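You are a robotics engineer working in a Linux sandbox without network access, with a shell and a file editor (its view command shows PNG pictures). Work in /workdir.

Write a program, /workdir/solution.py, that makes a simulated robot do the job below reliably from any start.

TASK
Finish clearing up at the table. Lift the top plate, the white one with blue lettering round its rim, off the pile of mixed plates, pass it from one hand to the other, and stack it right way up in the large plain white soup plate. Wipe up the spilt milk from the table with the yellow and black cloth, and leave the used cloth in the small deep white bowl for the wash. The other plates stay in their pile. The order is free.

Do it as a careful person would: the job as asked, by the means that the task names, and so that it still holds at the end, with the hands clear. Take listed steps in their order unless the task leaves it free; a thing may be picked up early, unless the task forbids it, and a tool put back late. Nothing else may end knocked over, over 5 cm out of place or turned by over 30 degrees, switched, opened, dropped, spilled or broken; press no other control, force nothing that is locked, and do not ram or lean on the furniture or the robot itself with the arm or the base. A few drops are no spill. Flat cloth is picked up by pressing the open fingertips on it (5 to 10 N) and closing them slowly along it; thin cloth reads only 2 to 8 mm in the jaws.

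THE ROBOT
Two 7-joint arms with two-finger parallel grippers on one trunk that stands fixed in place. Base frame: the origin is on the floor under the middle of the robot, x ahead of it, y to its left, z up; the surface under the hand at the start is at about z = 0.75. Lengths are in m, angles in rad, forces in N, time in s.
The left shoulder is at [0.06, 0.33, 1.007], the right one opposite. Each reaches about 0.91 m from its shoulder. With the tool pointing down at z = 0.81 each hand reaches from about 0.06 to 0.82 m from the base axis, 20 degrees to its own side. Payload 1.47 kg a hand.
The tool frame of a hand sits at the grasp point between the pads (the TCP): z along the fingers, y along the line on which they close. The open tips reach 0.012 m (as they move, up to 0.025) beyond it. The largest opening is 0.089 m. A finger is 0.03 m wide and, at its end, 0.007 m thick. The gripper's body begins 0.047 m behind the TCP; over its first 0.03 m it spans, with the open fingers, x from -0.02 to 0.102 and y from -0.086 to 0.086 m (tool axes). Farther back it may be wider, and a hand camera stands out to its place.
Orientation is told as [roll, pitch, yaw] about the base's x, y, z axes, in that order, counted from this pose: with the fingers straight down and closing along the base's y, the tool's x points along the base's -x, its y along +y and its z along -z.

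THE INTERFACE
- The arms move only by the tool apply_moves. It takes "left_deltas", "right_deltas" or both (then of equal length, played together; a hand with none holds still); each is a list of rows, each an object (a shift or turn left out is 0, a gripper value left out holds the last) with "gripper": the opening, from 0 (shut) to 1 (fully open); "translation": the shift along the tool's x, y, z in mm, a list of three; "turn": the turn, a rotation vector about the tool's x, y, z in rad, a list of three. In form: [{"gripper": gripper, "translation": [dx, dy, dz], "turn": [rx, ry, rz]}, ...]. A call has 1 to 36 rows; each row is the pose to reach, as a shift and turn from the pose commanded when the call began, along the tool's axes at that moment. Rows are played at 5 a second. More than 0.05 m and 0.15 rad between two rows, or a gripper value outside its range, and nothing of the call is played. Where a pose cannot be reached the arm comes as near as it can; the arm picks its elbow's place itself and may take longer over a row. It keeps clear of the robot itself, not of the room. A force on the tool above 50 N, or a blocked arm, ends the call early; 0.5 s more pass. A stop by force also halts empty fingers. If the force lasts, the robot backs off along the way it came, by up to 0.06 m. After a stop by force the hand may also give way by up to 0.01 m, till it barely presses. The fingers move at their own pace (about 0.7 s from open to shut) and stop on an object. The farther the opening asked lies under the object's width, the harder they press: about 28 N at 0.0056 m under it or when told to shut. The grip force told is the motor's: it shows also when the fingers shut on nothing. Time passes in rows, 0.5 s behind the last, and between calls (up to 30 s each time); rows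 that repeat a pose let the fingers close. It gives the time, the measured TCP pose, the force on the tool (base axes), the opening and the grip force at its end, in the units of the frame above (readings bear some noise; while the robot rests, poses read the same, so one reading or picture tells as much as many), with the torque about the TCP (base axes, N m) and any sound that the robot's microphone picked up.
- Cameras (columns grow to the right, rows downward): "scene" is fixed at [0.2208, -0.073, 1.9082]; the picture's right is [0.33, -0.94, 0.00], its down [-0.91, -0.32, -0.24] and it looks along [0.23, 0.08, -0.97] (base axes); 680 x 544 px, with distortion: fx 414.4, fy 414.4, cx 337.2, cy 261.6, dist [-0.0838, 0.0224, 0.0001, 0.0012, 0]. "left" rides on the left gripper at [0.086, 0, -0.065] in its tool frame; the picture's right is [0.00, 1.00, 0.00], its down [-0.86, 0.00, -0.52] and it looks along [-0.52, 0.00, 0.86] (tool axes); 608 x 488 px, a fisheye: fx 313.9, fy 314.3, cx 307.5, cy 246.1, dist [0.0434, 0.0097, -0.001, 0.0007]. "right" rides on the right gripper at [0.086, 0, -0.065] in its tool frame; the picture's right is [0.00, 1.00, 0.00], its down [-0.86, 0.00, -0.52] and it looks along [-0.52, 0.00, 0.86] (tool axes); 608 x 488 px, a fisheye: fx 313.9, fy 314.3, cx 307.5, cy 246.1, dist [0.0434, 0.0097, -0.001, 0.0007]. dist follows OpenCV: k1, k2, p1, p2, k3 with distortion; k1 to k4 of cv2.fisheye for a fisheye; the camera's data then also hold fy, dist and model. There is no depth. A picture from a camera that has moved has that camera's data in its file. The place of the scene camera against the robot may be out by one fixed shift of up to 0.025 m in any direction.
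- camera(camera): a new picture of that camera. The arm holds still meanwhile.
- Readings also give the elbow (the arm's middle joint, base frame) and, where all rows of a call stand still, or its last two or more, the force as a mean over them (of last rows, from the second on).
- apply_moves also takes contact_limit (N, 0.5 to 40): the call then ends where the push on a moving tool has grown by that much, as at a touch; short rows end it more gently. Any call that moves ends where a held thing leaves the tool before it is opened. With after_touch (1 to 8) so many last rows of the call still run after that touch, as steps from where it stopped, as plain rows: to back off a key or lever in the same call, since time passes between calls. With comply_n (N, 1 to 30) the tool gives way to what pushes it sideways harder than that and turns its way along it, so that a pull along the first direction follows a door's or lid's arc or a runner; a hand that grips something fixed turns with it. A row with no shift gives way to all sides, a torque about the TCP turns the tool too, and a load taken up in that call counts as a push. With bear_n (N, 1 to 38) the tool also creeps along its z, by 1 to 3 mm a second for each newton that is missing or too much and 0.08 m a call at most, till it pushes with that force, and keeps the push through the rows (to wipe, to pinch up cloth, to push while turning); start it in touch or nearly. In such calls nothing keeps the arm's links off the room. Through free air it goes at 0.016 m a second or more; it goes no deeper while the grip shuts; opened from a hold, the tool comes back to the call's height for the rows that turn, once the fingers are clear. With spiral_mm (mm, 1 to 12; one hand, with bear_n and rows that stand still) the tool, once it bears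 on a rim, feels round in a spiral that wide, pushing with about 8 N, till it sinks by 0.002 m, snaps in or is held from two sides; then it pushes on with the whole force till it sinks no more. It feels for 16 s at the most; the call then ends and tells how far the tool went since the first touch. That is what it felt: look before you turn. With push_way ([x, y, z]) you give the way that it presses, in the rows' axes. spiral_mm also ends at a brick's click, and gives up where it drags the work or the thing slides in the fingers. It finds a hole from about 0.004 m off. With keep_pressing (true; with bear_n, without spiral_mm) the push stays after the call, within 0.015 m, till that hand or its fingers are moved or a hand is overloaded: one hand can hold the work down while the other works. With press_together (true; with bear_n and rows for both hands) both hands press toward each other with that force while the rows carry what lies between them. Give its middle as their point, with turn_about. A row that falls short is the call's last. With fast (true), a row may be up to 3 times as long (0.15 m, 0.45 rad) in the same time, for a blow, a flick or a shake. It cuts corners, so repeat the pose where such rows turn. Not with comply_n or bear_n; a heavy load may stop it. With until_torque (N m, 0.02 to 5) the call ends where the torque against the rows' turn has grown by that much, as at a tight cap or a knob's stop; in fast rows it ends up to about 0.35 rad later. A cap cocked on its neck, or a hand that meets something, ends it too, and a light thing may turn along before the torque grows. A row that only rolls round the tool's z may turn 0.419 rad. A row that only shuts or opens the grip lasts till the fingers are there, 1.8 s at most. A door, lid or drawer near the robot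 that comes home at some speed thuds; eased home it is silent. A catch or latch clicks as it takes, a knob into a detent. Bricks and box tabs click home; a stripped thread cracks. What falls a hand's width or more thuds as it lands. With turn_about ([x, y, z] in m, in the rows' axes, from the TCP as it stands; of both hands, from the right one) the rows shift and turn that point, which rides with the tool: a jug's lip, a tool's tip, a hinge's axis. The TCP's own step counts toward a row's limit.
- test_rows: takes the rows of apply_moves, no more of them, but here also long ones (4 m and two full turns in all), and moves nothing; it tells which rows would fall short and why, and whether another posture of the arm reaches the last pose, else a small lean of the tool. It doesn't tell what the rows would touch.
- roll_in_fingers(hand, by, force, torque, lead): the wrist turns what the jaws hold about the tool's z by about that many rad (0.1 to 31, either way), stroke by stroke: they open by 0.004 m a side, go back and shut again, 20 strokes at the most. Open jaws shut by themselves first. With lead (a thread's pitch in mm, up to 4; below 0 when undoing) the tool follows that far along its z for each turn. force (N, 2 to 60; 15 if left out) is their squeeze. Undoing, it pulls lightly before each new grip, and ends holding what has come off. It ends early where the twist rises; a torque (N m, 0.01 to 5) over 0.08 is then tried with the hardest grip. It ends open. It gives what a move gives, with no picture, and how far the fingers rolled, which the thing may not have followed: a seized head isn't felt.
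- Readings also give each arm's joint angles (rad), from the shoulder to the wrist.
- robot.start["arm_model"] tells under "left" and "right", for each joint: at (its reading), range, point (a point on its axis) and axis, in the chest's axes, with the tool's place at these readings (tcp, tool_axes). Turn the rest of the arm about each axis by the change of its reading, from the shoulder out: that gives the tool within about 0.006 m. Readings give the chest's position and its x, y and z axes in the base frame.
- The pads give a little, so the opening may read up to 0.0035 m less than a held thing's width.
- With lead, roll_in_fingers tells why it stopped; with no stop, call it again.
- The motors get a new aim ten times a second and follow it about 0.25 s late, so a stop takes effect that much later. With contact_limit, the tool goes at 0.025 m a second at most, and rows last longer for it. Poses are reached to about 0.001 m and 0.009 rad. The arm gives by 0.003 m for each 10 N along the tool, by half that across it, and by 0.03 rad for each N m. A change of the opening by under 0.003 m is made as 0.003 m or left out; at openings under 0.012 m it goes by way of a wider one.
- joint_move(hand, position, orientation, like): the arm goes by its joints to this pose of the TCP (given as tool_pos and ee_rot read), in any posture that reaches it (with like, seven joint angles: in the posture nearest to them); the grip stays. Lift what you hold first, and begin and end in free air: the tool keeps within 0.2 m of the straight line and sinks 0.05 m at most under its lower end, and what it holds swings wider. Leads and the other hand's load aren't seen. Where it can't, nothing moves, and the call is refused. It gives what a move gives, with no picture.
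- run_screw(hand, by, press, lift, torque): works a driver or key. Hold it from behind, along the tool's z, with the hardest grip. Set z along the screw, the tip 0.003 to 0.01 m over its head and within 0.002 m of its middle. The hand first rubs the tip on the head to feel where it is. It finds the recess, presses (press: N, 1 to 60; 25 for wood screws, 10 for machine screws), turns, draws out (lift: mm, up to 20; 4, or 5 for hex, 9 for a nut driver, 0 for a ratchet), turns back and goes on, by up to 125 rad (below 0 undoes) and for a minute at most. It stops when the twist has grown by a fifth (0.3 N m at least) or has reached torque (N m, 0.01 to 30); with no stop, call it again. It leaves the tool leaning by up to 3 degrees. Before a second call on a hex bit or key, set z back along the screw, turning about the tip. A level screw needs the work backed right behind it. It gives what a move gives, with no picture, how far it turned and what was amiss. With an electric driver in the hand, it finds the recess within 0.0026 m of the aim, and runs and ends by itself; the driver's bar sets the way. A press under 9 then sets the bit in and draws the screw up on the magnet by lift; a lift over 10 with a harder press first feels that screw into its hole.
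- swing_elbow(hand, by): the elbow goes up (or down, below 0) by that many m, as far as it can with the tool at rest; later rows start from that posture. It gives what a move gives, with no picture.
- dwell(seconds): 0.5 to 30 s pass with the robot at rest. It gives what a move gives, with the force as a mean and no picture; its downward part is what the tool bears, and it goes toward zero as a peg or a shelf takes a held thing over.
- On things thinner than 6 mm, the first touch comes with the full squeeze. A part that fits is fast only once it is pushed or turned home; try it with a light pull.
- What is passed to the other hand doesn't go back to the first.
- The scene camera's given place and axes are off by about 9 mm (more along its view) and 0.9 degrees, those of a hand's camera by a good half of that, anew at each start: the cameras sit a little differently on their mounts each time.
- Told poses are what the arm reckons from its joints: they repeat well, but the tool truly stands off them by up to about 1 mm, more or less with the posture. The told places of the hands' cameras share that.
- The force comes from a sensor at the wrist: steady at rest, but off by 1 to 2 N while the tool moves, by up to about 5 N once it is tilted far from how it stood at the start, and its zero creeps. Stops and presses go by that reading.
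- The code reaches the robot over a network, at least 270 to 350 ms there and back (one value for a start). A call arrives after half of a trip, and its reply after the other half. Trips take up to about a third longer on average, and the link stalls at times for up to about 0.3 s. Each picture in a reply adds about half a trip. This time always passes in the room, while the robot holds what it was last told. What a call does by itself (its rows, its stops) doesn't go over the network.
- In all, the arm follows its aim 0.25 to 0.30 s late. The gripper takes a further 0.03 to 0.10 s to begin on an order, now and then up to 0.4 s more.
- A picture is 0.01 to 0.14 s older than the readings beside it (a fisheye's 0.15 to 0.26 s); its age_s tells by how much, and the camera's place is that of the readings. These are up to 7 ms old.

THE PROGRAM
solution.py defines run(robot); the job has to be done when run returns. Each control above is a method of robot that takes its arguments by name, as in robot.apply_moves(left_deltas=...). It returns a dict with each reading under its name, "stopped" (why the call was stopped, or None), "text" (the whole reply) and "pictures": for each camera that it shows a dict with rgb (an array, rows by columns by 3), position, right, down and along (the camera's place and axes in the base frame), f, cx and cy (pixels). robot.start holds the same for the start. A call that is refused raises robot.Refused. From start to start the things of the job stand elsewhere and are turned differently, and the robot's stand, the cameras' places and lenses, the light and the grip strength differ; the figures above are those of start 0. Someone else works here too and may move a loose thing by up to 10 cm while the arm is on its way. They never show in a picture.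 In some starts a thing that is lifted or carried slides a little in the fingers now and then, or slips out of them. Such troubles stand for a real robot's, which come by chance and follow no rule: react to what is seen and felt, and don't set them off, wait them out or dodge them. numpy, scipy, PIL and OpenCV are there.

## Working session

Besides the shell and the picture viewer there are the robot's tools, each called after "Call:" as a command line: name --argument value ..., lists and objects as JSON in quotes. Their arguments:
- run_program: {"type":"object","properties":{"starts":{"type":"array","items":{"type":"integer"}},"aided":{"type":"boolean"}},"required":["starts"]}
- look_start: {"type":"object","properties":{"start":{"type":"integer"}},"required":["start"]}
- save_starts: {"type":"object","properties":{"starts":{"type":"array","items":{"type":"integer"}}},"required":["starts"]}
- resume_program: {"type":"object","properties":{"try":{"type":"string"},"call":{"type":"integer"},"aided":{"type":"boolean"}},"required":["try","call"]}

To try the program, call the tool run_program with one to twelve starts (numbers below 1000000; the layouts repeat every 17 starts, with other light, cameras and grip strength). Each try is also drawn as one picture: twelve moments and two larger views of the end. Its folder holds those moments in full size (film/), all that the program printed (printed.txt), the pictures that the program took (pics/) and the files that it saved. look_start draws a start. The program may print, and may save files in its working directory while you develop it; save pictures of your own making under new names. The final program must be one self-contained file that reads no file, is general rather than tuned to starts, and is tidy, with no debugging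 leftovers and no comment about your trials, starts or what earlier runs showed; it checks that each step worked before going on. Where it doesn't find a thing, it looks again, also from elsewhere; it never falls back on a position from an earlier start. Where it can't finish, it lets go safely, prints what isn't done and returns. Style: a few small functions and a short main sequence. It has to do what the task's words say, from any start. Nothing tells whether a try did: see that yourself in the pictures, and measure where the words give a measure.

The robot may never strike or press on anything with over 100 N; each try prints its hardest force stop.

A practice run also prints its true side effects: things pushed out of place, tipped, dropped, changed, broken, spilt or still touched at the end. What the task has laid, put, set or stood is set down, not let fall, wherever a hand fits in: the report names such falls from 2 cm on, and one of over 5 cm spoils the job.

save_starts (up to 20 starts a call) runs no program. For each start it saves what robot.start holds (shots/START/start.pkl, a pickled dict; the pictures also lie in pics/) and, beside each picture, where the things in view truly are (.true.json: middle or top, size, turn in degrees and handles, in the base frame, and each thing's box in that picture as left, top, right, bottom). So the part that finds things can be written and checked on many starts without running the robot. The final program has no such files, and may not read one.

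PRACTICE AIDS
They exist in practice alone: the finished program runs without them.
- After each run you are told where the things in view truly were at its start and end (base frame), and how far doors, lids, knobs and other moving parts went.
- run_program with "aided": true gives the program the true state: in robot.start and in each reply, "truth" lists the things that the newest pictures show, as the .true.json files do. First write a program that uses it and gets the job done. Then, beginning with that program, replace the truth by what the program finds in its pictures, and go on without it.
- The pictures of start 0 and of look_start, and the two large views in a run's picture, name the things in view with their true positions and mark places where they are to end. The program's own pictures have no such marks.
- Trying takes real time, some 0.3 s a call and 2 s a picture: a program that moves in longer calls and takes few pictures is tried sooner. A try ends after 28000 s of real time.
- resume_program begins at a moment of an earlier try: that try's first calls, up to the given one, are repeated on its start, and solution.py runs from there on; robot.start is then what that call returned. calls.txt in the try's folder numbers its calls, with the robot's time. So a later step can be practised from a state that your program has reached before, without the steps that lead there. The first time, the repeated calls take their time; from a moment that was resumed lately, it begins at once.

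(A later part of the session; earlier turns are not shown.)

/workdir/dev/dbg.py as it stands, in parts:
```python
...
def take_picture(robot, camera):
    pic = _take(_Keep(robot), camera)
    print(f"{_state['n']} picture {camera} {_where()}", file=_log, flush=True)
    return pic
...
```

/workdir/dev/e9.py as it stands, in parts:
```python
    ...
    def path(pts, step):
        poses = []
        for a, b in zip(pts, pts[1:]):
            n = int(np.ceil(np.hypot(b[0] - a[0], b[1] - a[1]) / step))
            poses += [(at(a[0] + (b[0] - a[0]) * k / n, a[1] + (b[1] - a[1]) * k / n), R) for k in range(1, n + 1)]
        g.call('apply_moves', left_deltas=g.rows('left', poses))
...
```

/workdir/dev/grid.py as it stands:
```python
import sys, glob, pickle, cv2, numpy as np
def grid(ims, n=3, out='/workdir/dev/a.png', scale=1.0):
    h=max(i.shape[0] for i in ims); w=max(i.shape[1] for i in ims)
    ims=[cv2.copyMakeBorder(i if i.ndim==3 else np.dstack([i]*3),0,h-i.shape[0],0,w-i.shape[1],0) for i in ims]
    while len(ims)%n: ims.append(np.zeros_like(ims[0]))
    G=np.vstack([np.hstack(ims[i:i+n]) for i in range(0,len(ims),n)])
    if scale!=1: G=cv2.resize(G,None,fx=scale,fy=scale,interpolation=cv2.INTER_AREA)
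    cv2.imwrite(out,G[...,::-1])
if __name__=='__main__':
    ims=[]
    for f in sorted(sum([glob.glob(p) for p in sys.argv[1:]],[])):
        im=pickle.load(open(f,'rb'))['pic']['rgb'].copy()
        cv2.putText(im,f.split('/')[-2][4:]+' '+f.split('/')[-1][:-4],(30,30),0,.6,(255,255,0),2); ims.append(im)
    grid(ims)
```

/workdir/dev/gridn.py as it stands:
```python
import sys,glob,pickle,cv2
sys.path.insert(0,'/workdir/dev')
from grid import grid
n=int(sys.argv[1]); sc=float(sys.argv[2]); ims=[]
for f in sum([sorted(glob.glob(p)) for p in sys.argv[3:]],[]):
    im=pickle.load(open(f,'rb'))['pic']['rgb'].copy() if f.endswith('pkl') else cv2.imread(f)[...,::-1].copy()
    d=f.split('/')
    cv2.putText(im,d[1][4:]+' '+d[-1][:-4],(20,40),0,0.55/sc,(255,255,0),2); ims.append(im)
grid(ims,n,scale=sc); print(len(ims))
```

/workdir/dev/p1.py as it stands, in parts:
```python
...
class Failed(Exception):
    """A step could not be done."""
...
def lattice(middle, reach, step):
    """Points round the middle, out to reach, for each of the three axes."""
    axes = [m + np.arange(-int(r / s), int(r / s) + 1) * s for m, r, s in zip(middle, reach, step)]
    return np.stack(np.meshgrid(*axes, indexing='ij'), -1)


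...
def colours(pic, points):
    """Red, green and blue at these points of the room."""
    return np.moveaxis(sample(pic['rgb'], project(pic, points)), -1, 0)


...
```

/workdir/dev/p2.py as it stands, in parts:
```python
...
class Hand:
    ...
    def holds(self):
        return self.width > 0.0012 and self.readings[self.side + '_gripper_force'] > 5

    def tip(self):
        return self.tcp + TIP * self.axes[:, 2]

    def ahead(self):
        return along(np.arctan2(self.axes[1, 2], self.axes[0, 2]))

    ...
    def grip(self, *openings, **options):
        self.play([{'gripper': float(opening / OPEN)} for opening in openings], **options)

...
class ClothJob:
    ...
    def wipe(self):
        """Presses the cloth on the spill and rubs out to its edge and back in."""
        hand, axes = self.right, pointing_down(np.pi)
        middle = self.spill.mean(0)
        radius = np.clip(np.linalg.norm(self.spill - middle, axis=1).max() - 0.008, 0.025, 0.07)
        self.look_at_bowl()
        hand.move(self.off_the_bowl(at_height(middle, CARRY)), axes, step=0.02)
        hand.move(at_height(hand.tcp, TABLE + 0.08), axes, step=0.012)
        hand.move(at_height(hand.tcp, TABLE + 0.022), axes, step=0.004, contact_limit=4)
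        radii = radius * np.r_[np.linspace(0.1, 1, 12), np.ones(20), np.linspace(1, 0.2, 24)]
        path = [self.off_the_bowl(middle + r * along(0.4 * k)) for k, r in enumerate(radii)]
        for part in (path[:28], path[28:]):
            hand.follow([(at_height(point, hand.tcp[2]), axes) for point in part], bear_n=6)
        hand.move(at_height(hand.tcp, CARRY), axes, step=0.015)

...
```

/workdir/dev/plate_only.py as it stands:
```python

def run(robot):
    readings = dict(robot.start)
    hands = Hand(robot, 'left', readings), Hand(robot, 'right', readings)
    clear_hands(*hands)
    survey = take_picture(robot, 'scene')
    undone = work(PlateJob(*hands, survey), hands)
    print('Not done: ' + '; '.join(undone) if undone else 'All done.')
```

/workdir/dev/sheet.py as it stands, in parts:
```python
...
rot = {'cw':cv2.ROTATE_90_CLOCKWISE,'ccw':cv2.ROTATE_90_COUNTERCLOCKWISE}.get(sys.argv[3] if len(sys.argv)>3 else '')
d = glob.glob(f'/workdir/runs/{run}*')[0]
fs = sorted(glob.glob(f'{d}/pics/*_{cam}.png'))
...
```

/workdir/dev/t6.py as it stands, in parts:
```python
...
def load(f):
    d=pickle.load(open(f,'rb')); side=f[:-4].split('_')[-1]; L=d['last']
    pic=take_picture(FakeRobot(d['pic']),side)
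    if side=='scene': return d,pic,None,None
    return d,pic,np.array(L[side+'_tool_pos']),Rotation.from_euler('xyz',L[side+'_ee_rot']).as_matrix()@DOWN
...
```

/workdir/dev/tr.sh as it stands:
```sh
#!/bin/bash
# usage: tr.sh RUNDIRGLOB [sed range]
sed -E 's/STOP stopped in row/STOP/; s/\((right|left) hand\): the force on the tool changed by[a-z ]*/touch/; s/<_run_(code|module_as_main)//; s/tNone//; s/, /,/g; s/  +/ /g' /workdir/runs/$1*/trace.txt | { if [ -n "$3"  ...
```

Call:
run_program --starts '[20,27,30,31,32,33,34,35]' --aided true

```text
start 20: the program ran to its end; ended at 208 s after 84 calls; force stops 0; side effects: none; picture: runs/015_start20/film.png
truly, at the start (base frame, m): lettered plate middle [0.832, 0.437, 0.821], turned -90.0 degrees; large soup plate middle [0.84, 0.01, 0.769], turned 160.0 degrees; microfibre cloth middle [0.665, -0.087, 0.768], its own corners [[0.556, -0.054, 0.755], [0.665, -0.09, 0.753], [0.713, -0.127, 0.753], [0.667, -0.09, 0.791]], 31% lying open; cereal bowl middle [0.377, -0.32, 0.784], turned -32.0 degrees; hanging loop middle [0.704, -0.155, 0.753]
truly, at the end (base frame, m): lettered plate middle [0.838, 0.008, 0.776], turned -113.0 degrees; large soup plate middle [0.84, 0.01, 0.769], turned 160.0 degrees; microfibre cloth middle [0.377, -0.315, 0.79], its own corners [[0.347, -0.249, 0.838], [0.37, -0.316, 0.781], [0.377, -0.366, 0.801], [0.375, -0.312, 0.826]], 18% lying open; cereal bowl middle [0.377, -0.32, 0.784], turned -32.0 degrees; room door middle [1.068, 0.046, 1.002], turned to 0.0 degrees (shut 0.0, open 85.0); flowered plate middle [0.834, 0.436, 0.813], turned -78.0 degrees; ribbed plate middle [0.833, 0.437, 0.806], turned -115.0 degrees; ribbed plate middle [0.832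, 0.437, 0.8], turned -50.0 degrees; door handle middle [1.068, 0.331, 1.03], turned to -0.0 degrees (shut 0.0, open 40.0); plastic plate middle [0.831, 0.438, 0.794], turned -90.0 degrees; glazed plate middle [0.831, 0.438, 0.784], turned -15.0 degrees; glazed plate middle [0.831, 0.438, 0.775], turned -70.0 degrees; small soup plate middle [0.832, 0.437, 0.766], turned -90.0 degrees
truly, parts that move: room door turns from 0 (shut) to 85 (open) degrees: 0 at the start, 0 to 0 on the way, 0 at the end; door handle turns from 0 (shut) to 40 (open) degrees: -0 at the start, -0 to -0 on the way, -0 at the end
All done.

start 27: the program ran to its end; ended at 201 s after 84 calls; force stops 0; side effects: none; picture: runs/015_start27/film.png
truly, at the start (base frame, m): lettered plate middle [0.832, 0.437, 0.821], turned -90.0 degrees; large soup plate middle [0.84, 0.01, 0.769], turned 160.0 degrees; microfibre cloth middle [0.665, -0.087, 0.768], its own corners [[0.556, -0.054, 0.755], [0.665, -0.09, 0.753], [0.713, -0.127, 0.753], [0.667, -0.09, 0.791]], 31% lying open; cereal bowl middle [0.364, -0.315, 0.784], turned 86.0 degrees; hanging loop middle [0.704, -0.155, 0.753]
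truly, at the end (base frame, m): lettered plate middle [0.837, 0.005, 0.776], turned -113.0 degrees; large soup plate middle [0.84, 0.01, 0.769], turned 160.0 degrees; microfibre cloth middle [0.363, -0.315, 0.793], its own corners [[0.392, -0.3, 0.761], [0.349, -0.311, 0.798], [0.388, -0.37, 0.794], [0.364, -0.308, 0.841]], 18% lying open; cereal bowl middle [0.364, -0.315, 0.784], turned 86.0 degrees; room door middle [1.068, 0.046, 1.002], turned to 0.0 degrees (shut 0.0, open 85.0); flowered plate middle [0.834, 0.436, 0.813], turned -78.0 degrees; ribbed plate middle [0.833, 0.437, 0.806], turned -115.0 degrees; ribbed plate middle [0.832, 0.438, 0.8], turned -50.0 degrees; door handle middle [1.068, 0.331, 1.03], turned to -0.0 degrees (shut 0.0, open 40.0); plastic plate middle [0.831, 0.439, 0.794], turned -90.0 degrees; glazed plate middle [0.831, 0.438, 0.784], turned -15.0 degrees; glazed plate middle [0.831, 0.438, 0.775], turned -70.0 degrees; small soup plate middle [0.832, 0.437, 0.766], turned -90.0 degrees
truly, parts that move: room door turns from 0 (shut) to 85 (open) degrees: 0 at the start, 0 to 0 on the way, 0 at the end; door handle turns from 0 (shut) to 40 (open) degrees: -0 at the start, -0 to -0 on the way, -0 at the end
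All done.

start 30: the program ran to its end; ended at 196 s after 82 calls; force stops 0; side effects: none; picture: runs/015_start30/film.png
truly, at the start (base frame, m): lettered plate middle [0.882, 0.287, 0.821], turned -90.0 degrees; large soup plate middle [0.89, -0.14, 0.769], turned 160.0 degrees; microfibre cloth middle [0.715, -0.237, 0.768], its own corners [[0.606, -0.204, 0.755], [0.715, -0.24, 0.753], [0.763, -0.277, 0.753], [0.717, -0.24, 0.791]], 31% lying open; cereal bowl middle [0.5, -0.333, 0.784], turned -151.0 degrees
truly, at the end (base frame, m): lettered plate middle [0.886, -0.147, 0.776], turned -110.0 degrees; large soup plate middle [0.89, -0.141, 0.769], turned 160.0 degrees; microfibre cloth middle [0.5, -0.334, 0.79], its own corners [[0.439, -0.29, 0.84], [0.5, -0.329, 0.779], [0.476, -0.378, 0.778], [0.493, -0.321, 0.824]], 18% lying open; cereal bowl middle [0.5, -0.333, 0.784], turned -151.0 degrees; room door middle [1.118, -0.104, 1.002], turned to 0.0 degrees (shut 0.0, open 85.0); flowered plate middle [0.883, 0.286, 0.813], turned -78.0 degrees; door handle middle [1.118, 0.181, 1.03], turned to -0.0 degrees (shut 0.0, open 40.0); ribbed plate middle [0.882, 0.287, 0.806], turned -115.0 degrees; ribbed plate middle [0.881, 0.287, 0.8], turned -50.0 degrees; plastic plate middle [0.881, 0.289, 0.794], turned -90.0 degrees; glazed plate middle [0.881, 0.288, 0.784], turned -15.0 degrees; glazed plate middle [0.881, 0.288, 0.775], turned -70.0 degrees; hanging loop middle [0.478, -0.387, 0.794]; small soup plate middle [0.882, 0.287, 0.766], turned -90.0 degrees
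truly, parts that move: room door turns from 0 (shut) to 85 (open) degrees: 0 at the start, 0 to 0 on the way, 0 at the end; door handle turns from 0 (shut) to 40 (open) degrees: -0 at the start, -0 to -0 on the way, -0 at the end
All done.

start 31: the program ran to its end; ended at 196 s after 82 calls; force stops 0; side effects: none; picture: runs/015_start31/film.png
truly, at the start (base frame, m): lettered plate middle [0.882, 0.337, 0.821], turned -90.0 degrees; large soup plate middle [0.89, -0.09, 0.769], turned 160.0 degrees; microfibre cloth middle [0.715, -0.187, 0.768], its own corners [[0.606, -0.154, 0.755], [0.715, -0.19, 0.753], [0.763, -0.227, 0.753], [0.717, -0.19, 0.791]], 31% lying open; cereal bowl middle [0.402, -0.143, 0.784], turned -93.0 degrees
truly, at the end (base frame, m): lettered plate middle [0.892, -0.089, 0.776], turned -111.0 degrees; large soup plate middle [0.89, -0.09, 0.769], turned 160.0 degrees; microfibre cloth middle [0.404, -0.143, 0.79], its own corners [[0.349, -0.091, 0.838], [0.401, -0.14, 0.779], [0.423, -0.194, 0.797], [0.401, -0.134, 0.824]], 19% lying open; cereal bowl middle [0.402, -0.143, 0.784], turned -93.0 degrees; room door middle [1.118, -0.054, 1.002], turned to 0.0 degrees (shut 0.0, open 85.0); flowered plate middle [0.883, 0.336, 0.813], turned -79.0 degrees; ribbed plate middle [0.883, 0.337, 0.806], turned -115.0 degrees; door handle middle [1.118, 0.231, 1.03], turned to -0.0 degrees (shut 0.0, open 40.0); ribbed plate middle [0.882, 0.337, 0.8], turned -50.0 degrees; plastic plate middle [0.881, 0.338, 0.794], turned -90.0 degrees; glazed plate middle [0.881, 0.338, 0.784], turned -15.0 degrees; glazed plate middle [0.881, 0.338, 0.775], turned -70.0 degrees; small soup plate middle [0.882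, 0.337, 0.766], turned -90.0 degrees
truly, parts that move: room door turns from 0 (shut) to 85 (open) degrees: 0 at the start, 0 to 0 on the way, 0 at the end; door handle turns from 0 (shut) to 40 (open) degrees: -0 at the start, -0 to -0 on the way, -0 at the end
All done.

start 32: the program ran to its end; ended at 208 s after 82 calls; force stops 0; side effects: none; picture: runs/015_start32/film.png
truly, at the start (base frame, m): lettered plate middle [0.832, 0.387, 0.821], turned -90.0 degrees; large soup plate middle [0.84, -0.04, 0.769], turned 160.0 degrees; microfibre cloth middle [0.665, -0.137, 0.768], its own corners [[0.556, -0.104, 0.755], [0.665, -0.14, 0.753], [0.713, -0.177, 0.753], [0.667, -0.14, 0.791]], 31% lying open; cereal bowl middle [0.356, -0.308, 0.784], turned -115.0 degrees; hanging loop middle [0.704, -0.205, 0.753]
truly, at the end (base frame, m): lettered plate middle [0.837, -0.046, 0.776], turned -111.0 degrees; large soup plate middle [0.84, -0.04, 0.769], turned 160.0 degrees; microfibre cloth middle [0.362, -0.304, 0.791], its own corners [[0.355, -0.278, 0.76], [0.356, -0.307, 0.783], [0.383, -0.364, 0.8], [0.355, -0.299, 0.825]], 17% lying open; cereal bowl middle [0.356, -0.308, 0.784], turned -115.0 degrees; room door middle [1.068, -0.004, 1.002], turned to 0.0 degrees (shut 0.0, open 85.0); flowered plate middle [0.833, 0.386, 0.813], turned -79.0 degrees; ribbed plate middle [0.832, 0.387, 0.806], turned -115.0 degrees; door handle middle [1.068, 0.281, 1.03], turned to -0.0 degrees (shut 0.0, open 40.0); ribbed plate middle [0.831, 0.388, 0.8], turned -50.0 degrees; plastic plate middle [0.831, 0.389, 0.794], turned -90.0 degrees; glazed plate middle [0.831, 0.388, 0.784], turned -15.0 degrees; glazed plate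 middle [0.831, 0.388, 0.775], turned -70.0 degrees; small soup plate middle [0.832, 0.387, 0.766], turned -90.0 degrees
truly, parts that move: room door turns from 0 (shut) to 85 (open) degrees: 0 at the start, 0 to 0 on the way, 0 at the end; door handle turns from 0 (shut) to 40 (open) degrees: -0 at the start, -0 to -0 on the way, -0 at the end
All done.

start 33: the program ran to its end; ended at 197 s after 82 calls; force stops 0; side effects: none; picture: runs/015_start33/film.png
truly, at the start (base frame, m): lettered plate middle [0.832, 0.337, 0.821], turned -90.0 degrees; large soup plate middle [0.84, -0.09, 0.769], turned 160.0 degrees; microfibre cloth middle [0.665, -0.187, 0.768], its own corners [[0.556, -0.154, 0.755], [0.665, -0.19, 0.753], [0.713, -0.227, 0.753], [0.667, -0.19, 0.791]], 31% lying open; cereal bowl middle [0.378, -0.392, 0.784], turned -143.0 degrees; hanging loop middle [0.704, -0.255, 0.753]
truly, at the end (base frame, m): lettered plate middle [0.838, -0.093, 0.776], turned -110.0 degrees; large soup plate middle [0.84, -0.09, 0.769], turned 160.0 degrees; microfibre cloth middle [0.375, -0.391, 0.791], its own corners [[0.31, -0.358, 0.851], [0.365, -0.39, 0.778], [0.418, -0.441, 0.805], [0.366, -0.378, 0.823]], 19% lying open; cereal bowl middle [0.378, -0.392, 0.784], turned -143.0 degrees; room door middle [1.068, -0.054, 1.002], turned to 0.0 degrees (shut 0.0, open 85.0); flowered plate middle [0.833, 0.336, 0.813], turned -78.0 degrees; ribbed plate middle [0.832, 0.337, 0.806], turned -115.0 degrees; door handle middle [1.068, 0.231, 1.03], turned to -0.0 degrees (shut 0.0, open 40.0); ribbed plate middle [0.831, 0.337, 0.8], turned -50.0 degrees; plastic plate middle [0.831, 0.339, 0.794], turned -90.0 degrees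; glazed plate middle [0.831, 0.338, 0.784], turned -15.0 degrees; glazed plate middle [0.831, 0.338, 0.775], turned -70.0 degrees; small soup plate middle [0.832, 0.337, 0.766], turned -90.0 degrees
truly, parts that move: room door turns from 0 (shut) to 85 (open) degrees: 0 at the start, 0 to 0 on the way, 0 at the end; door handle turns from 0 (shut) to 40 (open) degrees: -0 at the start, -0 to -0 on the way, -0 at the end
All done.

start 34: the program ran to its end; ended at 209 s after 84 calls; force stops 0; side effects: none; picture: runs/015_start34/film.png
truly, at the start (base frame, m): lettered plate middle [0.832, 0.438, 0.821], turned -90.0 degrees; large soup plate middle [0.84, 0.01, 0.769], turned 160.0 degrees; microfibre cloth middle [0.665, -0.086, 0.768], its own corners [[0.556, -0.054, 0.755], [0.665, -0.09, 0.753], [0.713, -0.127, 0.753], [0.667, -0.09, 0.791]], 31% lying open; cereal bowl middle [0.331, -0.302, 0.784], turned -108.0 degrees; hanging loop middle [0.704, -0.154, 0.753]
truly, at the end (base frame, m): lettered plate middle [0.84, 0.005, 0.776], turned -113.0 degrees; large soup plate middle [0.84, 0.01, 0.769], turned 160.0 degrees; microfibre cloth middle [0.333, -0.301, 0.791], its own corners [[0.272, -0.256, 0.842], [0.331, -0.299, 0.779], [0.35, -0.351, 0.791], [0.328, -0.295, 0.824]], 19% lying open; cereal bowl middle [0.331, -0.302, 0.784], turned -108.0 degrees; room door middle [1.068, 0.047, 1.002], turned to 0.0 degrees (shut 0.0, open 85.0); flowered plate middle [0.834, 0.437, 0.813], turned -79.0 degrees; ribbed plate middle [0.833, 0.437, 0.806], turned -115.0 degrees; ribbed plate middle [0.832, 0.438, 0.8], turned -50.0 degrees; door handle middle [1.068, 0.332, 1.03], turned to -0.0 degrees (shut 0.0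, open 40.0); plastic plate middle [0.831, 0.439, 0.794], turned -90.0 degrees; glazed plate middle [0.831, 0.438, 0.784], turned -15.0 degrees; glazed plate middle [0.831, 0.438, 0.775], turned -70.0 degrees; small soup plate middle [0.832, 0.437, 0.766], turned -90.0 degrees
truly, parts that move: room door turns from 0 (shut) to 85 (open) degrees: 0 at the start, 0 to 0 on the way, 0 at the end; door handle turns from 0 (shut) to 40 (open) degrees: -0 at the start, -0 to -0 on the way, -0 at the end
All done.

start 35: the program ran to its end; ended at 211 s after 86 calls; force stops 0; side effects: none; picture: runs/015_start35/film.png
truly, at the start (base frame, m): lettered plate middle [0.832, 0.437, 0.821], turned -90.0 degrees; large soup plate middle [0.84, 0.01, 0.769], turned 160.0 degrees; microfibre cloth middle [0.665, -0.087, 0.768], its own corners [[0.556, -0.054, 0.755], [0.665, -0.09, 0.753], [0.713, -0.127, 0.753], [0.667, -0.09, 0.791]], 31% lying open; cereal bowl middle [0.455, -0.288, 0.784], turned -132.0 degrees; hanging loop middle [0.704, -0.155, 0.753]
truly, at the end (base frame, m): lettered plate middle [0.839, 0.004, 0.776], turned -114.0 degrees; large soup plate middle [0.84, 0.01, 0.769], turned 160.0 degrees; microfibre cloth middle [0.454, -0.286, 0.79], its own corners [[0.405, -0.23, 0.843], [0.448, -0.285, 0.779], [0.455, -0.343, 0.789], [0.45, -0.278, 0.823]], 18% lying open; cereal bowl middle [0.455, -0.288, 0.784], turned -132.0 degrees; room door middle [1.068, 0.046, 1.002], turned to 0.0 degrees (shut 0.0, open 85.0); flowered plate middle [0.834, 0.437, 0.813], turned -78.0 degrees; ribbed plate middle [0.833, 0.437, 0.806], turned -115.0 degrees; ribbed plate middle [0.832, 0.438, 0.8], turned -50.0 degrees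; door handle middle [1.068, 0.331, 1.03], turned to -0.0 degrees (shut 0.0, open 40.0); plastic plate middle [0.831, 0.439, 0.794], turned -90.0 degrees; glazed plate middle [0.831, 0.438, 0.784], turned -15.0 degrees; hanging loop middle [0.478, -0.341, 0.802]; glazed plate middle [0.831, 0.438, 0.775], turned -70.0 degrees; small soup plate middle [0.832, 0.437, 0.766], turned -90.0 degrees
truly, parts that move: room door turns from 0 (shut) to 85 (open) degrees: 0 at the start, 0 to 0 on the way, 0 at the end; door handle turns from 0 (shut) to 40 (open) degrees: -0 at the start, -0 to -0 on the way, -0 at the end
All done.
```

```bash
cd /workdir && for s in 20 27 30 31 32 33 34 35; do grep -E 'picture right check' runs/015_start$s/trace.txt | awk -v s=$s '{printf "runs/015_start%s/c%03d_right.pkl\n", s, $1}'; done > /tmp/l.txt; python dev/gridn.py 4 0.7 $(cat /tmp/l.txt); for s in 20 27 30 31 32 33 34 35; do echo == $s; dev/tr.sh 015_start$s '' 'micro|flowe' | grep -E 'grip<hook|carry<|grip<hand_over|set_down.*touch|hook.*touch' | cut -d' ' -f3,5- | cut -c1-130; done
```

```text
16
== 20
hook_plate<lift p=[0.7237,0.4663,0.8501] F=[0.2,-0.3,0.5] w=0.0195 g=0.1 STOP 17 touch[0.835,0.437,0.821]t0  
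grip<hook_plate p=[0.7512,0.4593,0.8715] F=[0.5,-0.1,0.2] w=0.0039 g=23.6 lette[0.85,0.432,0.853]t1  
carry<hand_over p=[0.5792,0.2011,0.8997] F=[0.2,-0.2,-2.2] w=0.0039 g=23.3 lette[0.641,0.119,0.882]t1  
grip<hand_over p=[0.5794,0.2011,0.8999] F=[0.4,-0.3,0.1] w=0.0347 g=0.0 lette[0.641,0.119,0.882]t1  
carry<hover p=[0.7923,-0.1134,0.8993] F=[0.7,0.8,-2.8] w=0.0043 g=23.4 lette[0.831,-0.016,0.882]t1  
set_down<stack p=[0.8012,-0.0851,0.8013] F=[2.1,1.2,-1.0] w=0.0043 g=23.1 STOP 22 touch[0.84,0.013,0.784]t1 
== 27
hook_plate<lift p=[0.723,0.4663,0.8502] F=[-2.0,-0.7,-0.6] w=0.0204 g=0.1 STOP 16 touch[0.835,0.437,0.821]t0  
grip<hook_plate p=[0.75,0.459,0.8713] F=[-1.7,-0.6,-0.6] w=0.0039 g=25.7 lette[0.85,0.431,0.852]t1  
carry<hand_over p=[0.5769,0.2024,0.8994] F=[-1.7,-0.8,-4.4] w=0.0039 g=26.8 lette[0.639,0.119,0.882]t1  
grip<hand_over p=[0.5774,0.2023,0.8992] F=[-1.0,-0.4,-1.8] w=0.0348 g=0.0 lette[0.639,0.118,0.881]t1  
carry<hover p=[0.7919,-0.1132,0.9008] F=[0.6,-0.3,-3.6] w=0.0039 g=26.0 lette[0.828,-0.019,0.886]t1  
set_down<stack p=[0.8029,-0.0838,0.8009] F=[0.9,0.2,0.4] w=0.0039 g=26.6 STOP 21 touch[0.839,0.011,0.786]t1 
== 30
hook_plate<lift p=[0.7799,0.3394,0.8482] F=[-0.7,0.2,-0.1] w=0.0195 g=0.0 STOP 17 touch[0.884,0.287,0.821]t0  
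grip<hook_plate p=[0.8055,0.327,0.87] F=[-0.1,0.2,0.3] w=0.0039 g=21.5 lette[0.896,0.279,0.851]t1  
carry<hand_over p=[0.5776,0.2007,0.8988] F=[-0.2,0.0,-3.2] w=0.0035 g=21.8 lette[0.64,0.113,0.881]t1  
grip<hand_over p=[0.5781,0.201,0.8991] F=[-0.4,0.3,0.2] w=0.0347 g=0.1 lette[0.641,0.114,0.879]t1  
carry<hover p=[0.8226,-0.2513,0.9004] F=[-1.7,3.4,-2.1] w=0.0039 g=22.2 lette[0.876,-0.166,0.883]t0  
set_down<stack p=[0.8383,-0.2273,0.8026] F=[-0.9,3.4,0.4] w=0.0039 g=22.5 STOP 20 touch[0.892,-0.142,0.785]t0 
== 31
hook_plate<lift p=[0.7762,0.3793,0.8491] F=[0.3,0.3,0.1] w=0.0196 g=0.1 STOP 15 touch[0.885,0.337,0.821]t0  
grip<hook_plate p=[0.8019,0.3677,0.869] F=[0.3,0.3,0.3] w=0.004 g=26.9 lette[0.898,0.33,0.851]t1  
carry<hand_over p=[0.5772,0.2021,0.8997] F=[0.9,0.3,-2.4] w=0.004 g=26.3 lette[0.646,0.114,0.876]t3  
grip<hand_over p=[0.5774,0.2022,0.8994] F=[0.4,-0.1,0.3] w=0.0348 g=0.1 lette[0.647,0.114,0.875]t3  
carry<hover p=[0.8279,-0.2091,0.9012] F=[2.0,-0.6,-1.6] w=0.004 g=25.4 lette[0.884,-0.111,0.873]t5  
set_down<stack p=[0.8357,-0.1873,0.8037] F=[2.8,-0.5,1.5] w=0.0036 g=25.4 STOP 31 touch[0.892,-0.089,0.778]t3 
== 32
hook_plate<lift p=[0.7253,0.4266,0.8507] F=[-0.9,0.3,0.7] w=0.0196 g=0.1 STOP 17 touch[0.834,0.387,0.821]t0  
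grip<hook_plate p=[0.7521,0.4169,0.8723] F=[-0.5,0.2,1.4] w=0.0041 g=26.0 lette[0.85,0.381,0.854]t1  
carry<hand_over p=[0.5788,0.2019,0.8998] F=[-0.6,0.5,-2.3] w=0.0043 g=26.3 lette[0.64,0.117,0.882]t1  
grip<hand_over p=[0.5784,0.2011,0.8998] F=[-0.7,-0.2,0.2] w=0.0349 g=0.0 lette[0.639,0.116,0.881]t1  
carry<hover p=[0.7878,-0.1624,0.8992] F=[-0.4,0.0,-0.5] w=0.0041 g=26.4 lette[0.828,-0.069,0.883]t1  
set_down<stack p=[0.8005,-0.1324,0.8006] F=[1.1,1.4,0.1] w=0.0043 g=26.8 STOP 23 touch[0.84,-0.039,0.784]t1 
== 33
hook_plate<lift p=[0.7277,0.3807,0.8514] F=[0.3,-0.5,0.5] w=0.0195 g=0.1 STOP 15 touch[0.834,0.336,0.822]t0  
grip<hook_plate p=[0.7543,0.37,0.8717] F=[0.4,-0.6,-0.3] w=0.004 g=26.3 lette[0.849,0.329,0.852]t2  
carry<hand_over p=[0.577,0.2022,0.9001] F=[0.8,0.1,-3.2] w=0.004 g=26.9 lette[0.638,0.118,0.883]t1  
grip<hand_over p=[0.5774,0.2023,0.8999] F=[0.6,0.0,-0.3] w=0.0348 g=0.0 lette[0.638,0.118,0.881]t2  
carry<hover p=[0.7812,-0.2074,0.9002] F=[0.1,-0.2,-0.5] w=0.0035 g=26.0 lette[0.827,-0.117,0.882]t1  
set_down<stack p=[0.7948,-0.1777,0.801] F=[1.0,0.2,-0.3] w=0.0035 g=25.8 STOP 24 touch[0.841,-0.088,0.783]t1 
== 34
hook_plate<lift p=[0.7231,0.4674,0.8474] F=[-0.2,-0.1,-0.1] w=0.0205 g=0.0 STOP 17 touch[0.835,0.437,0.821]t0  
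grip<hook_plate p=[0.7499,0.4598,0.8684] F=[0.1,-0.1,0.2] w=0.004 g=23.8 lette[0.848,0.432,0.851]t1  
carry<hand_over p=[0.5779,0.2014,0.8996] F=[0.0,-0.2,-3.0] w=0.004 g=24.6 lette[0.639,0.12,0.884]t0  
grip<hand_over p=[0.5782,0.2016,0.8998] F=[-0.1,-0.1,-0.2] w=0.0348 g=0.1 lette[0.64,0.12,0.883]t1  
carry<hover p=[0.7925,-0.114,0.8993] F=[0.3,0.6,-2.1] w=0.004 g=24.7 lette[0.83,-0.018,0.882]t1  
set_down<stack p=[0.8044,-0.0854,0.801] F=[2.2,1.5,-1.7] w=0.0044 g=24.3 STOP 22 touch[0.842,0.01,0.784]t1 
== 35
hook_plate<lift p=[0.7234,0.4676,0.8487] F=[-0.3,0.0,0.0] w=0.0196 g=0.0 STOP 18 touch[0.835,0.437,0.821]t0  
grip<hook_plate p=[0.7498,0.4609,0.8703] F=[-0.2,-0.2,0.1] w=0.0041 g=19.2 lette[0.849,0.433,0.852]t1  
carry<hand_over p=[0.5783,0.2019,0.9005] F=[-0.2,0.2,-2.6] w=0.006 g=19.8 lette[0.64,0.114,0.863]t11  
grip<hand_over p=[0.5783,0.2016,0.9004] F=[0.1,-0.1,0.0] w=0.0349 g=0.0 lette[0.64,0.114,0.861]t12  
carry<hover p=[0.7928,-0.1125,0.9008] F=[-0.8,-0.3,-1.7] w=0.0043 g=18.6 lette[0.829,-0.018,0.885]t0  
set_down<stack p=[0.8043,-0.0842,0.8016] F=[0.5,0.9,0.7] w=0.0043 g=18.5 STOP 22 touch[0.841,0.01,0.786]t1 
```

View /workdir/dev/a.png

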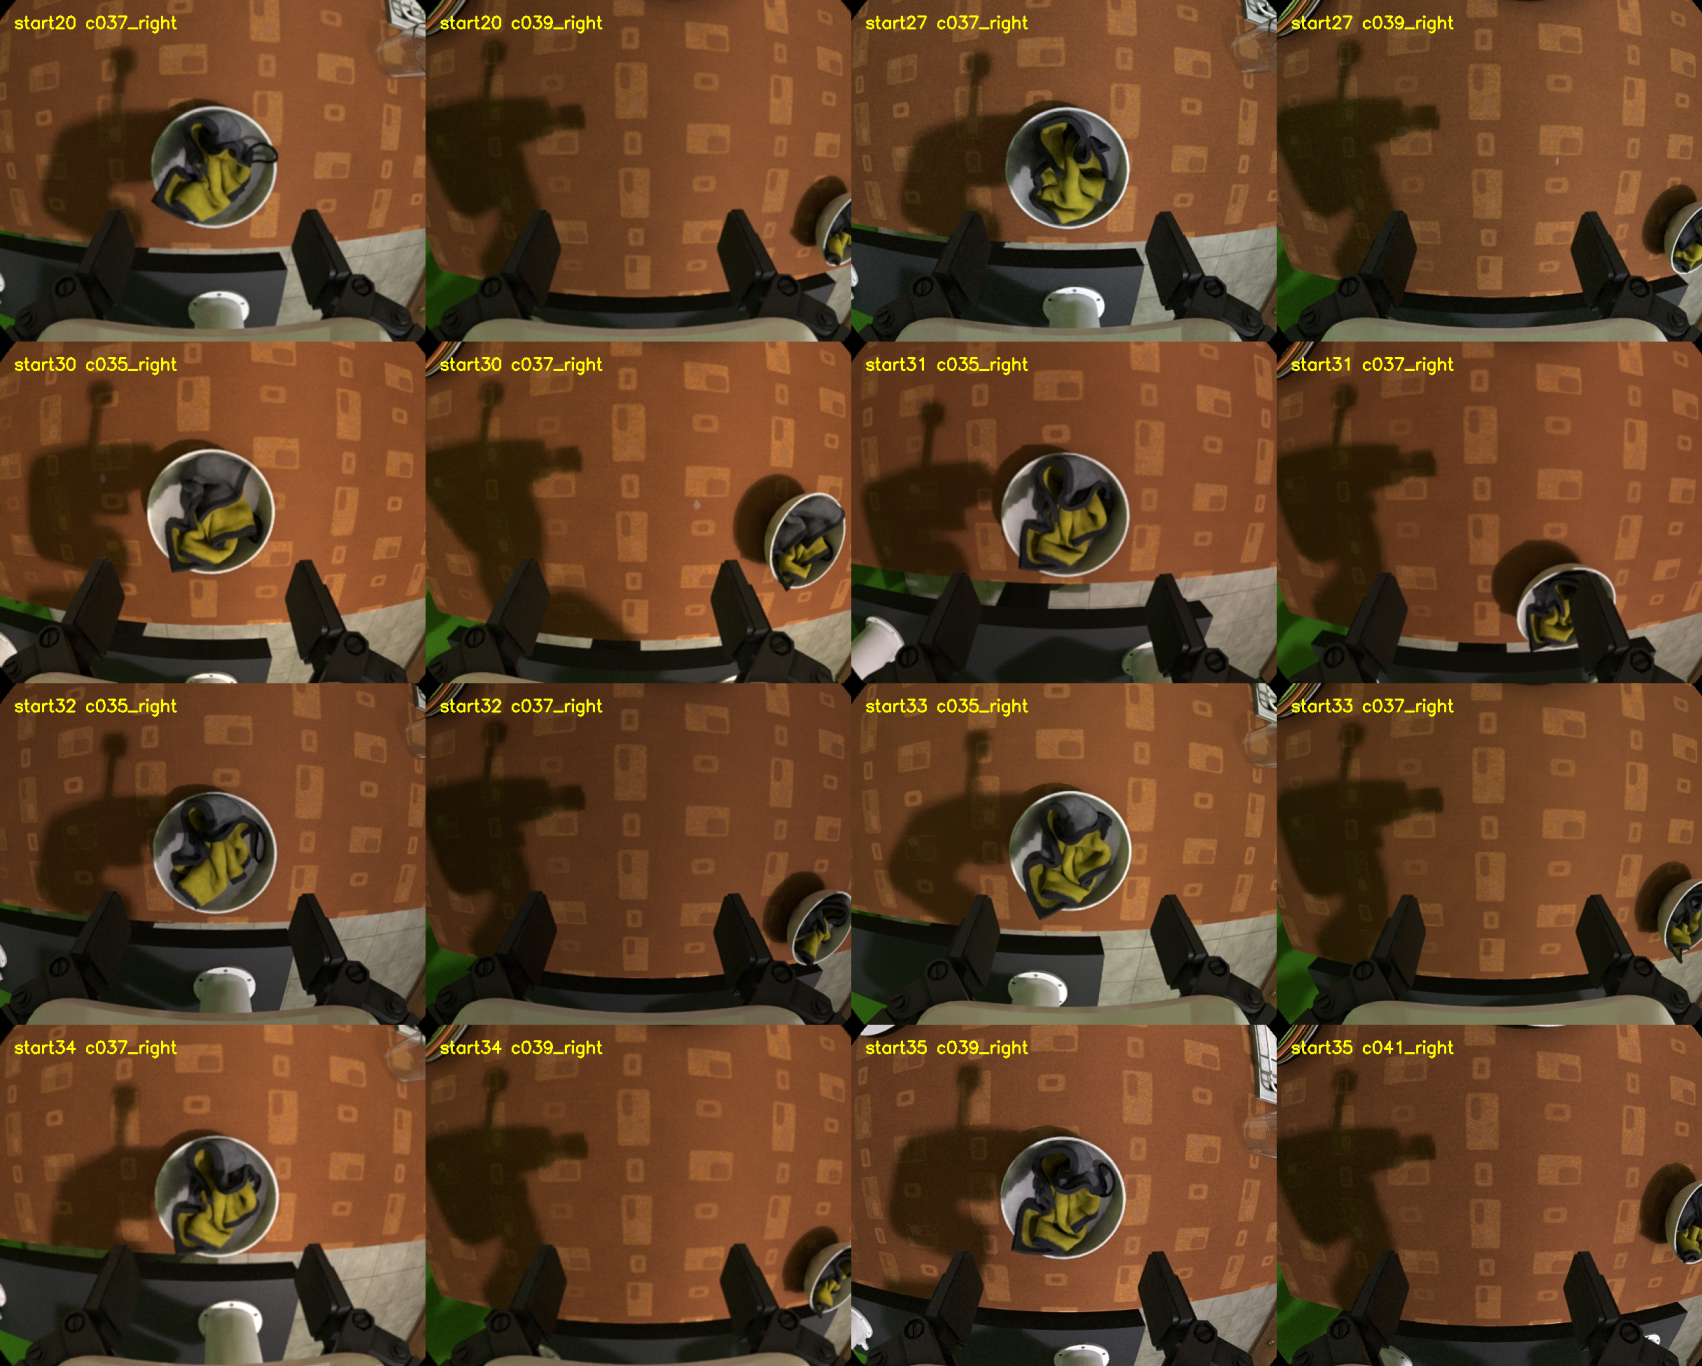

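```bash
cd /workdir && cat > dev/t11.py <<'EOF'
import sys; sys.path.insert(0,'dev')
from t6 import *
from grid import grid
import re
ims=[]
for run in sys.argv[1:]:
    run=glob.glob(f'runs/{run}*')[0]
    tr=open(run+'/trace.txt').read()
    m=np.array([float(v) for v in re.findall(r'milk_cells -> \d+ cells at \[(.*?)\]',tr)[-1 if 0 else 2].split()])
    L=re.findall(r'^(\d+) picture (left|right) (\S+)',tr,re.M)
    i0=next(i for i,l in enumerate(L) if 'look_at_bowl<wipe' in l[2])
    sel=[L[i0],L[i0+1],L[i0+3]]+[l for l in L if l[2].startswith('check')][-1:]+[l for l in L if l[2].startswith('hand_over')][:1]+[L[-1]]
    for n,side,_ in sel:
        d,pic,p,R=load(f'{run}/c{int(n):03d}_{side}.pkl')
        pts=lattice(m,(.15,.15,0),(.001,.001,1))[:,:,0]
        im=np.nan_to_num(np.moveaxis(colours(pic,pts),0,-1)); im=np.clip(im*1.4,0,255).astype(np.uint8).copy()
        cv2.putText(im,f"{run[9:]} {n}{side[0]} t={d['last']['time_s']}",(5,15),0,.5,(255,255,0),1); ims.append(im)
grid(ims,6)
EOF
python dev/t11.py 015_start30 015_start27 015_start35 015_start20
```

```text
(no output)
```

View /workdir/dev/a.png

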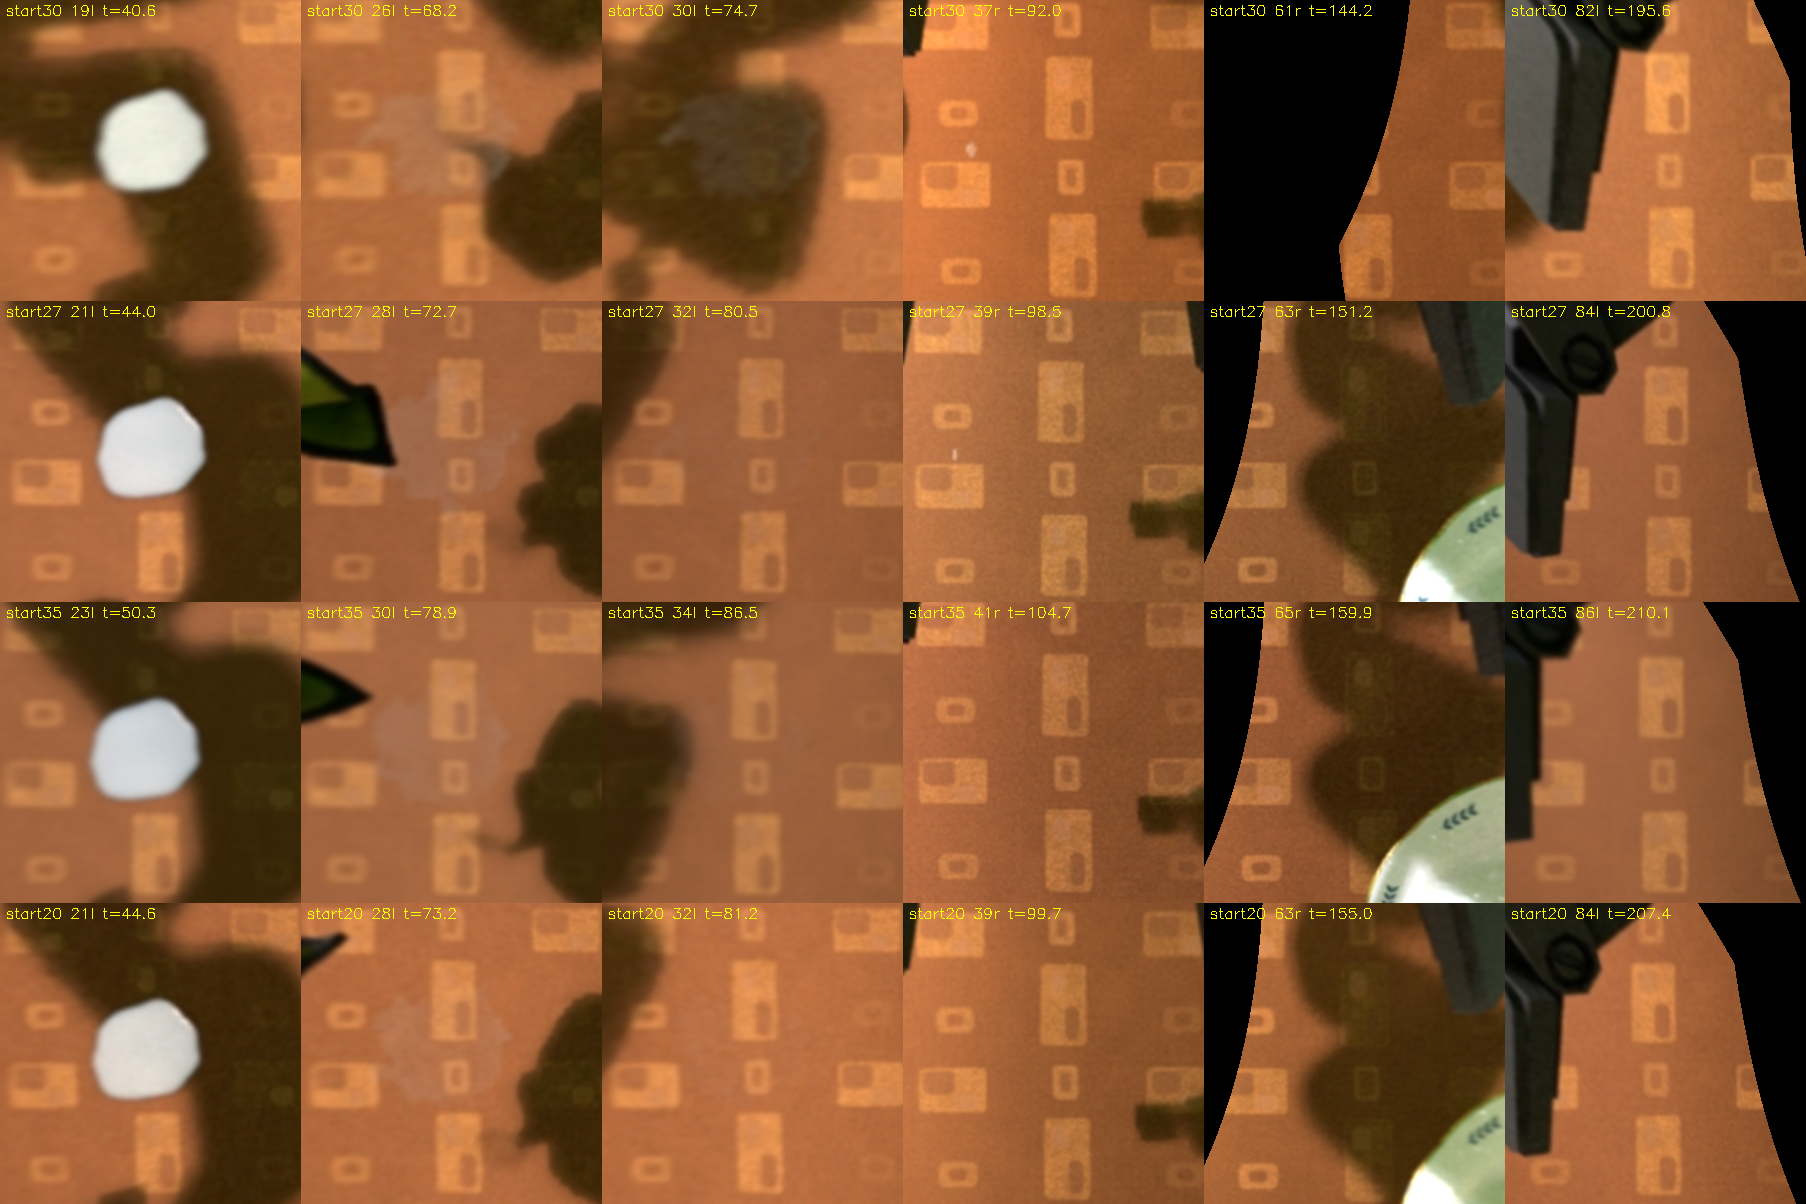

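```bash
cd /workdir && python - <<'EOF'
s=open('/workdir/dev/p2.py').read()
s=s.replace(".max() - 0.008, 0.025, 0.07)",".max() + 0.003, 0.025, 0.07)")
open('/workdir/dev/p2.py','w').write(s)
EOF
cat > dev/faults.py <<'EOF'

# ---- development only: the fingers let the plate go at chosen moments
FAULTS = ['pile', 'left_carry', 'right_carry', 'over_soup']
def _drop(hand, tag):
    print('FAULT', tag, file=_log, flush=True)
    hand.grip(0.016, 0.016, 0.016)
    hand.grip(0, 0)
    if hand.holds():
        hand.grip(0.03, 0.03, 0.03)
        hand.grip(0, 0)
    take_picture(hand.robot, 'scene')
    raise Failed('fault ' + tag)
_carry = carry
def carry(hand, middle, heading, reach, step=0.015):
    tag = FAULTS[0] if FAULTS else None
    if tag == 'pile' and hand.side == 'left':
        _drop(hand, FAULTS.pop(0))
    if tag == hand.side + '_carry':
        mid = hand.tip() + reach * hand.ahead()
        _carry(hand, mid + (middle - mid) * (0.75 if hand.side == 'left' else 0.15), heading, reach)
        _drop(hand, FAULTS.pop(0))
    _carry(hand, middle, heading, reach, step)
    if tag == 'over_soup' and hand.side == 'right':
        _drop(hand, FAULTS.pop(0))
_work = work
def work(job, hands):
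    return _work(job, hands, 9)
EOF
cat dev/p1.py dev/p2.py dev/dbg.py dev/faults.py dev/plate_only.py > solution.py
```

```text
(no output)
```

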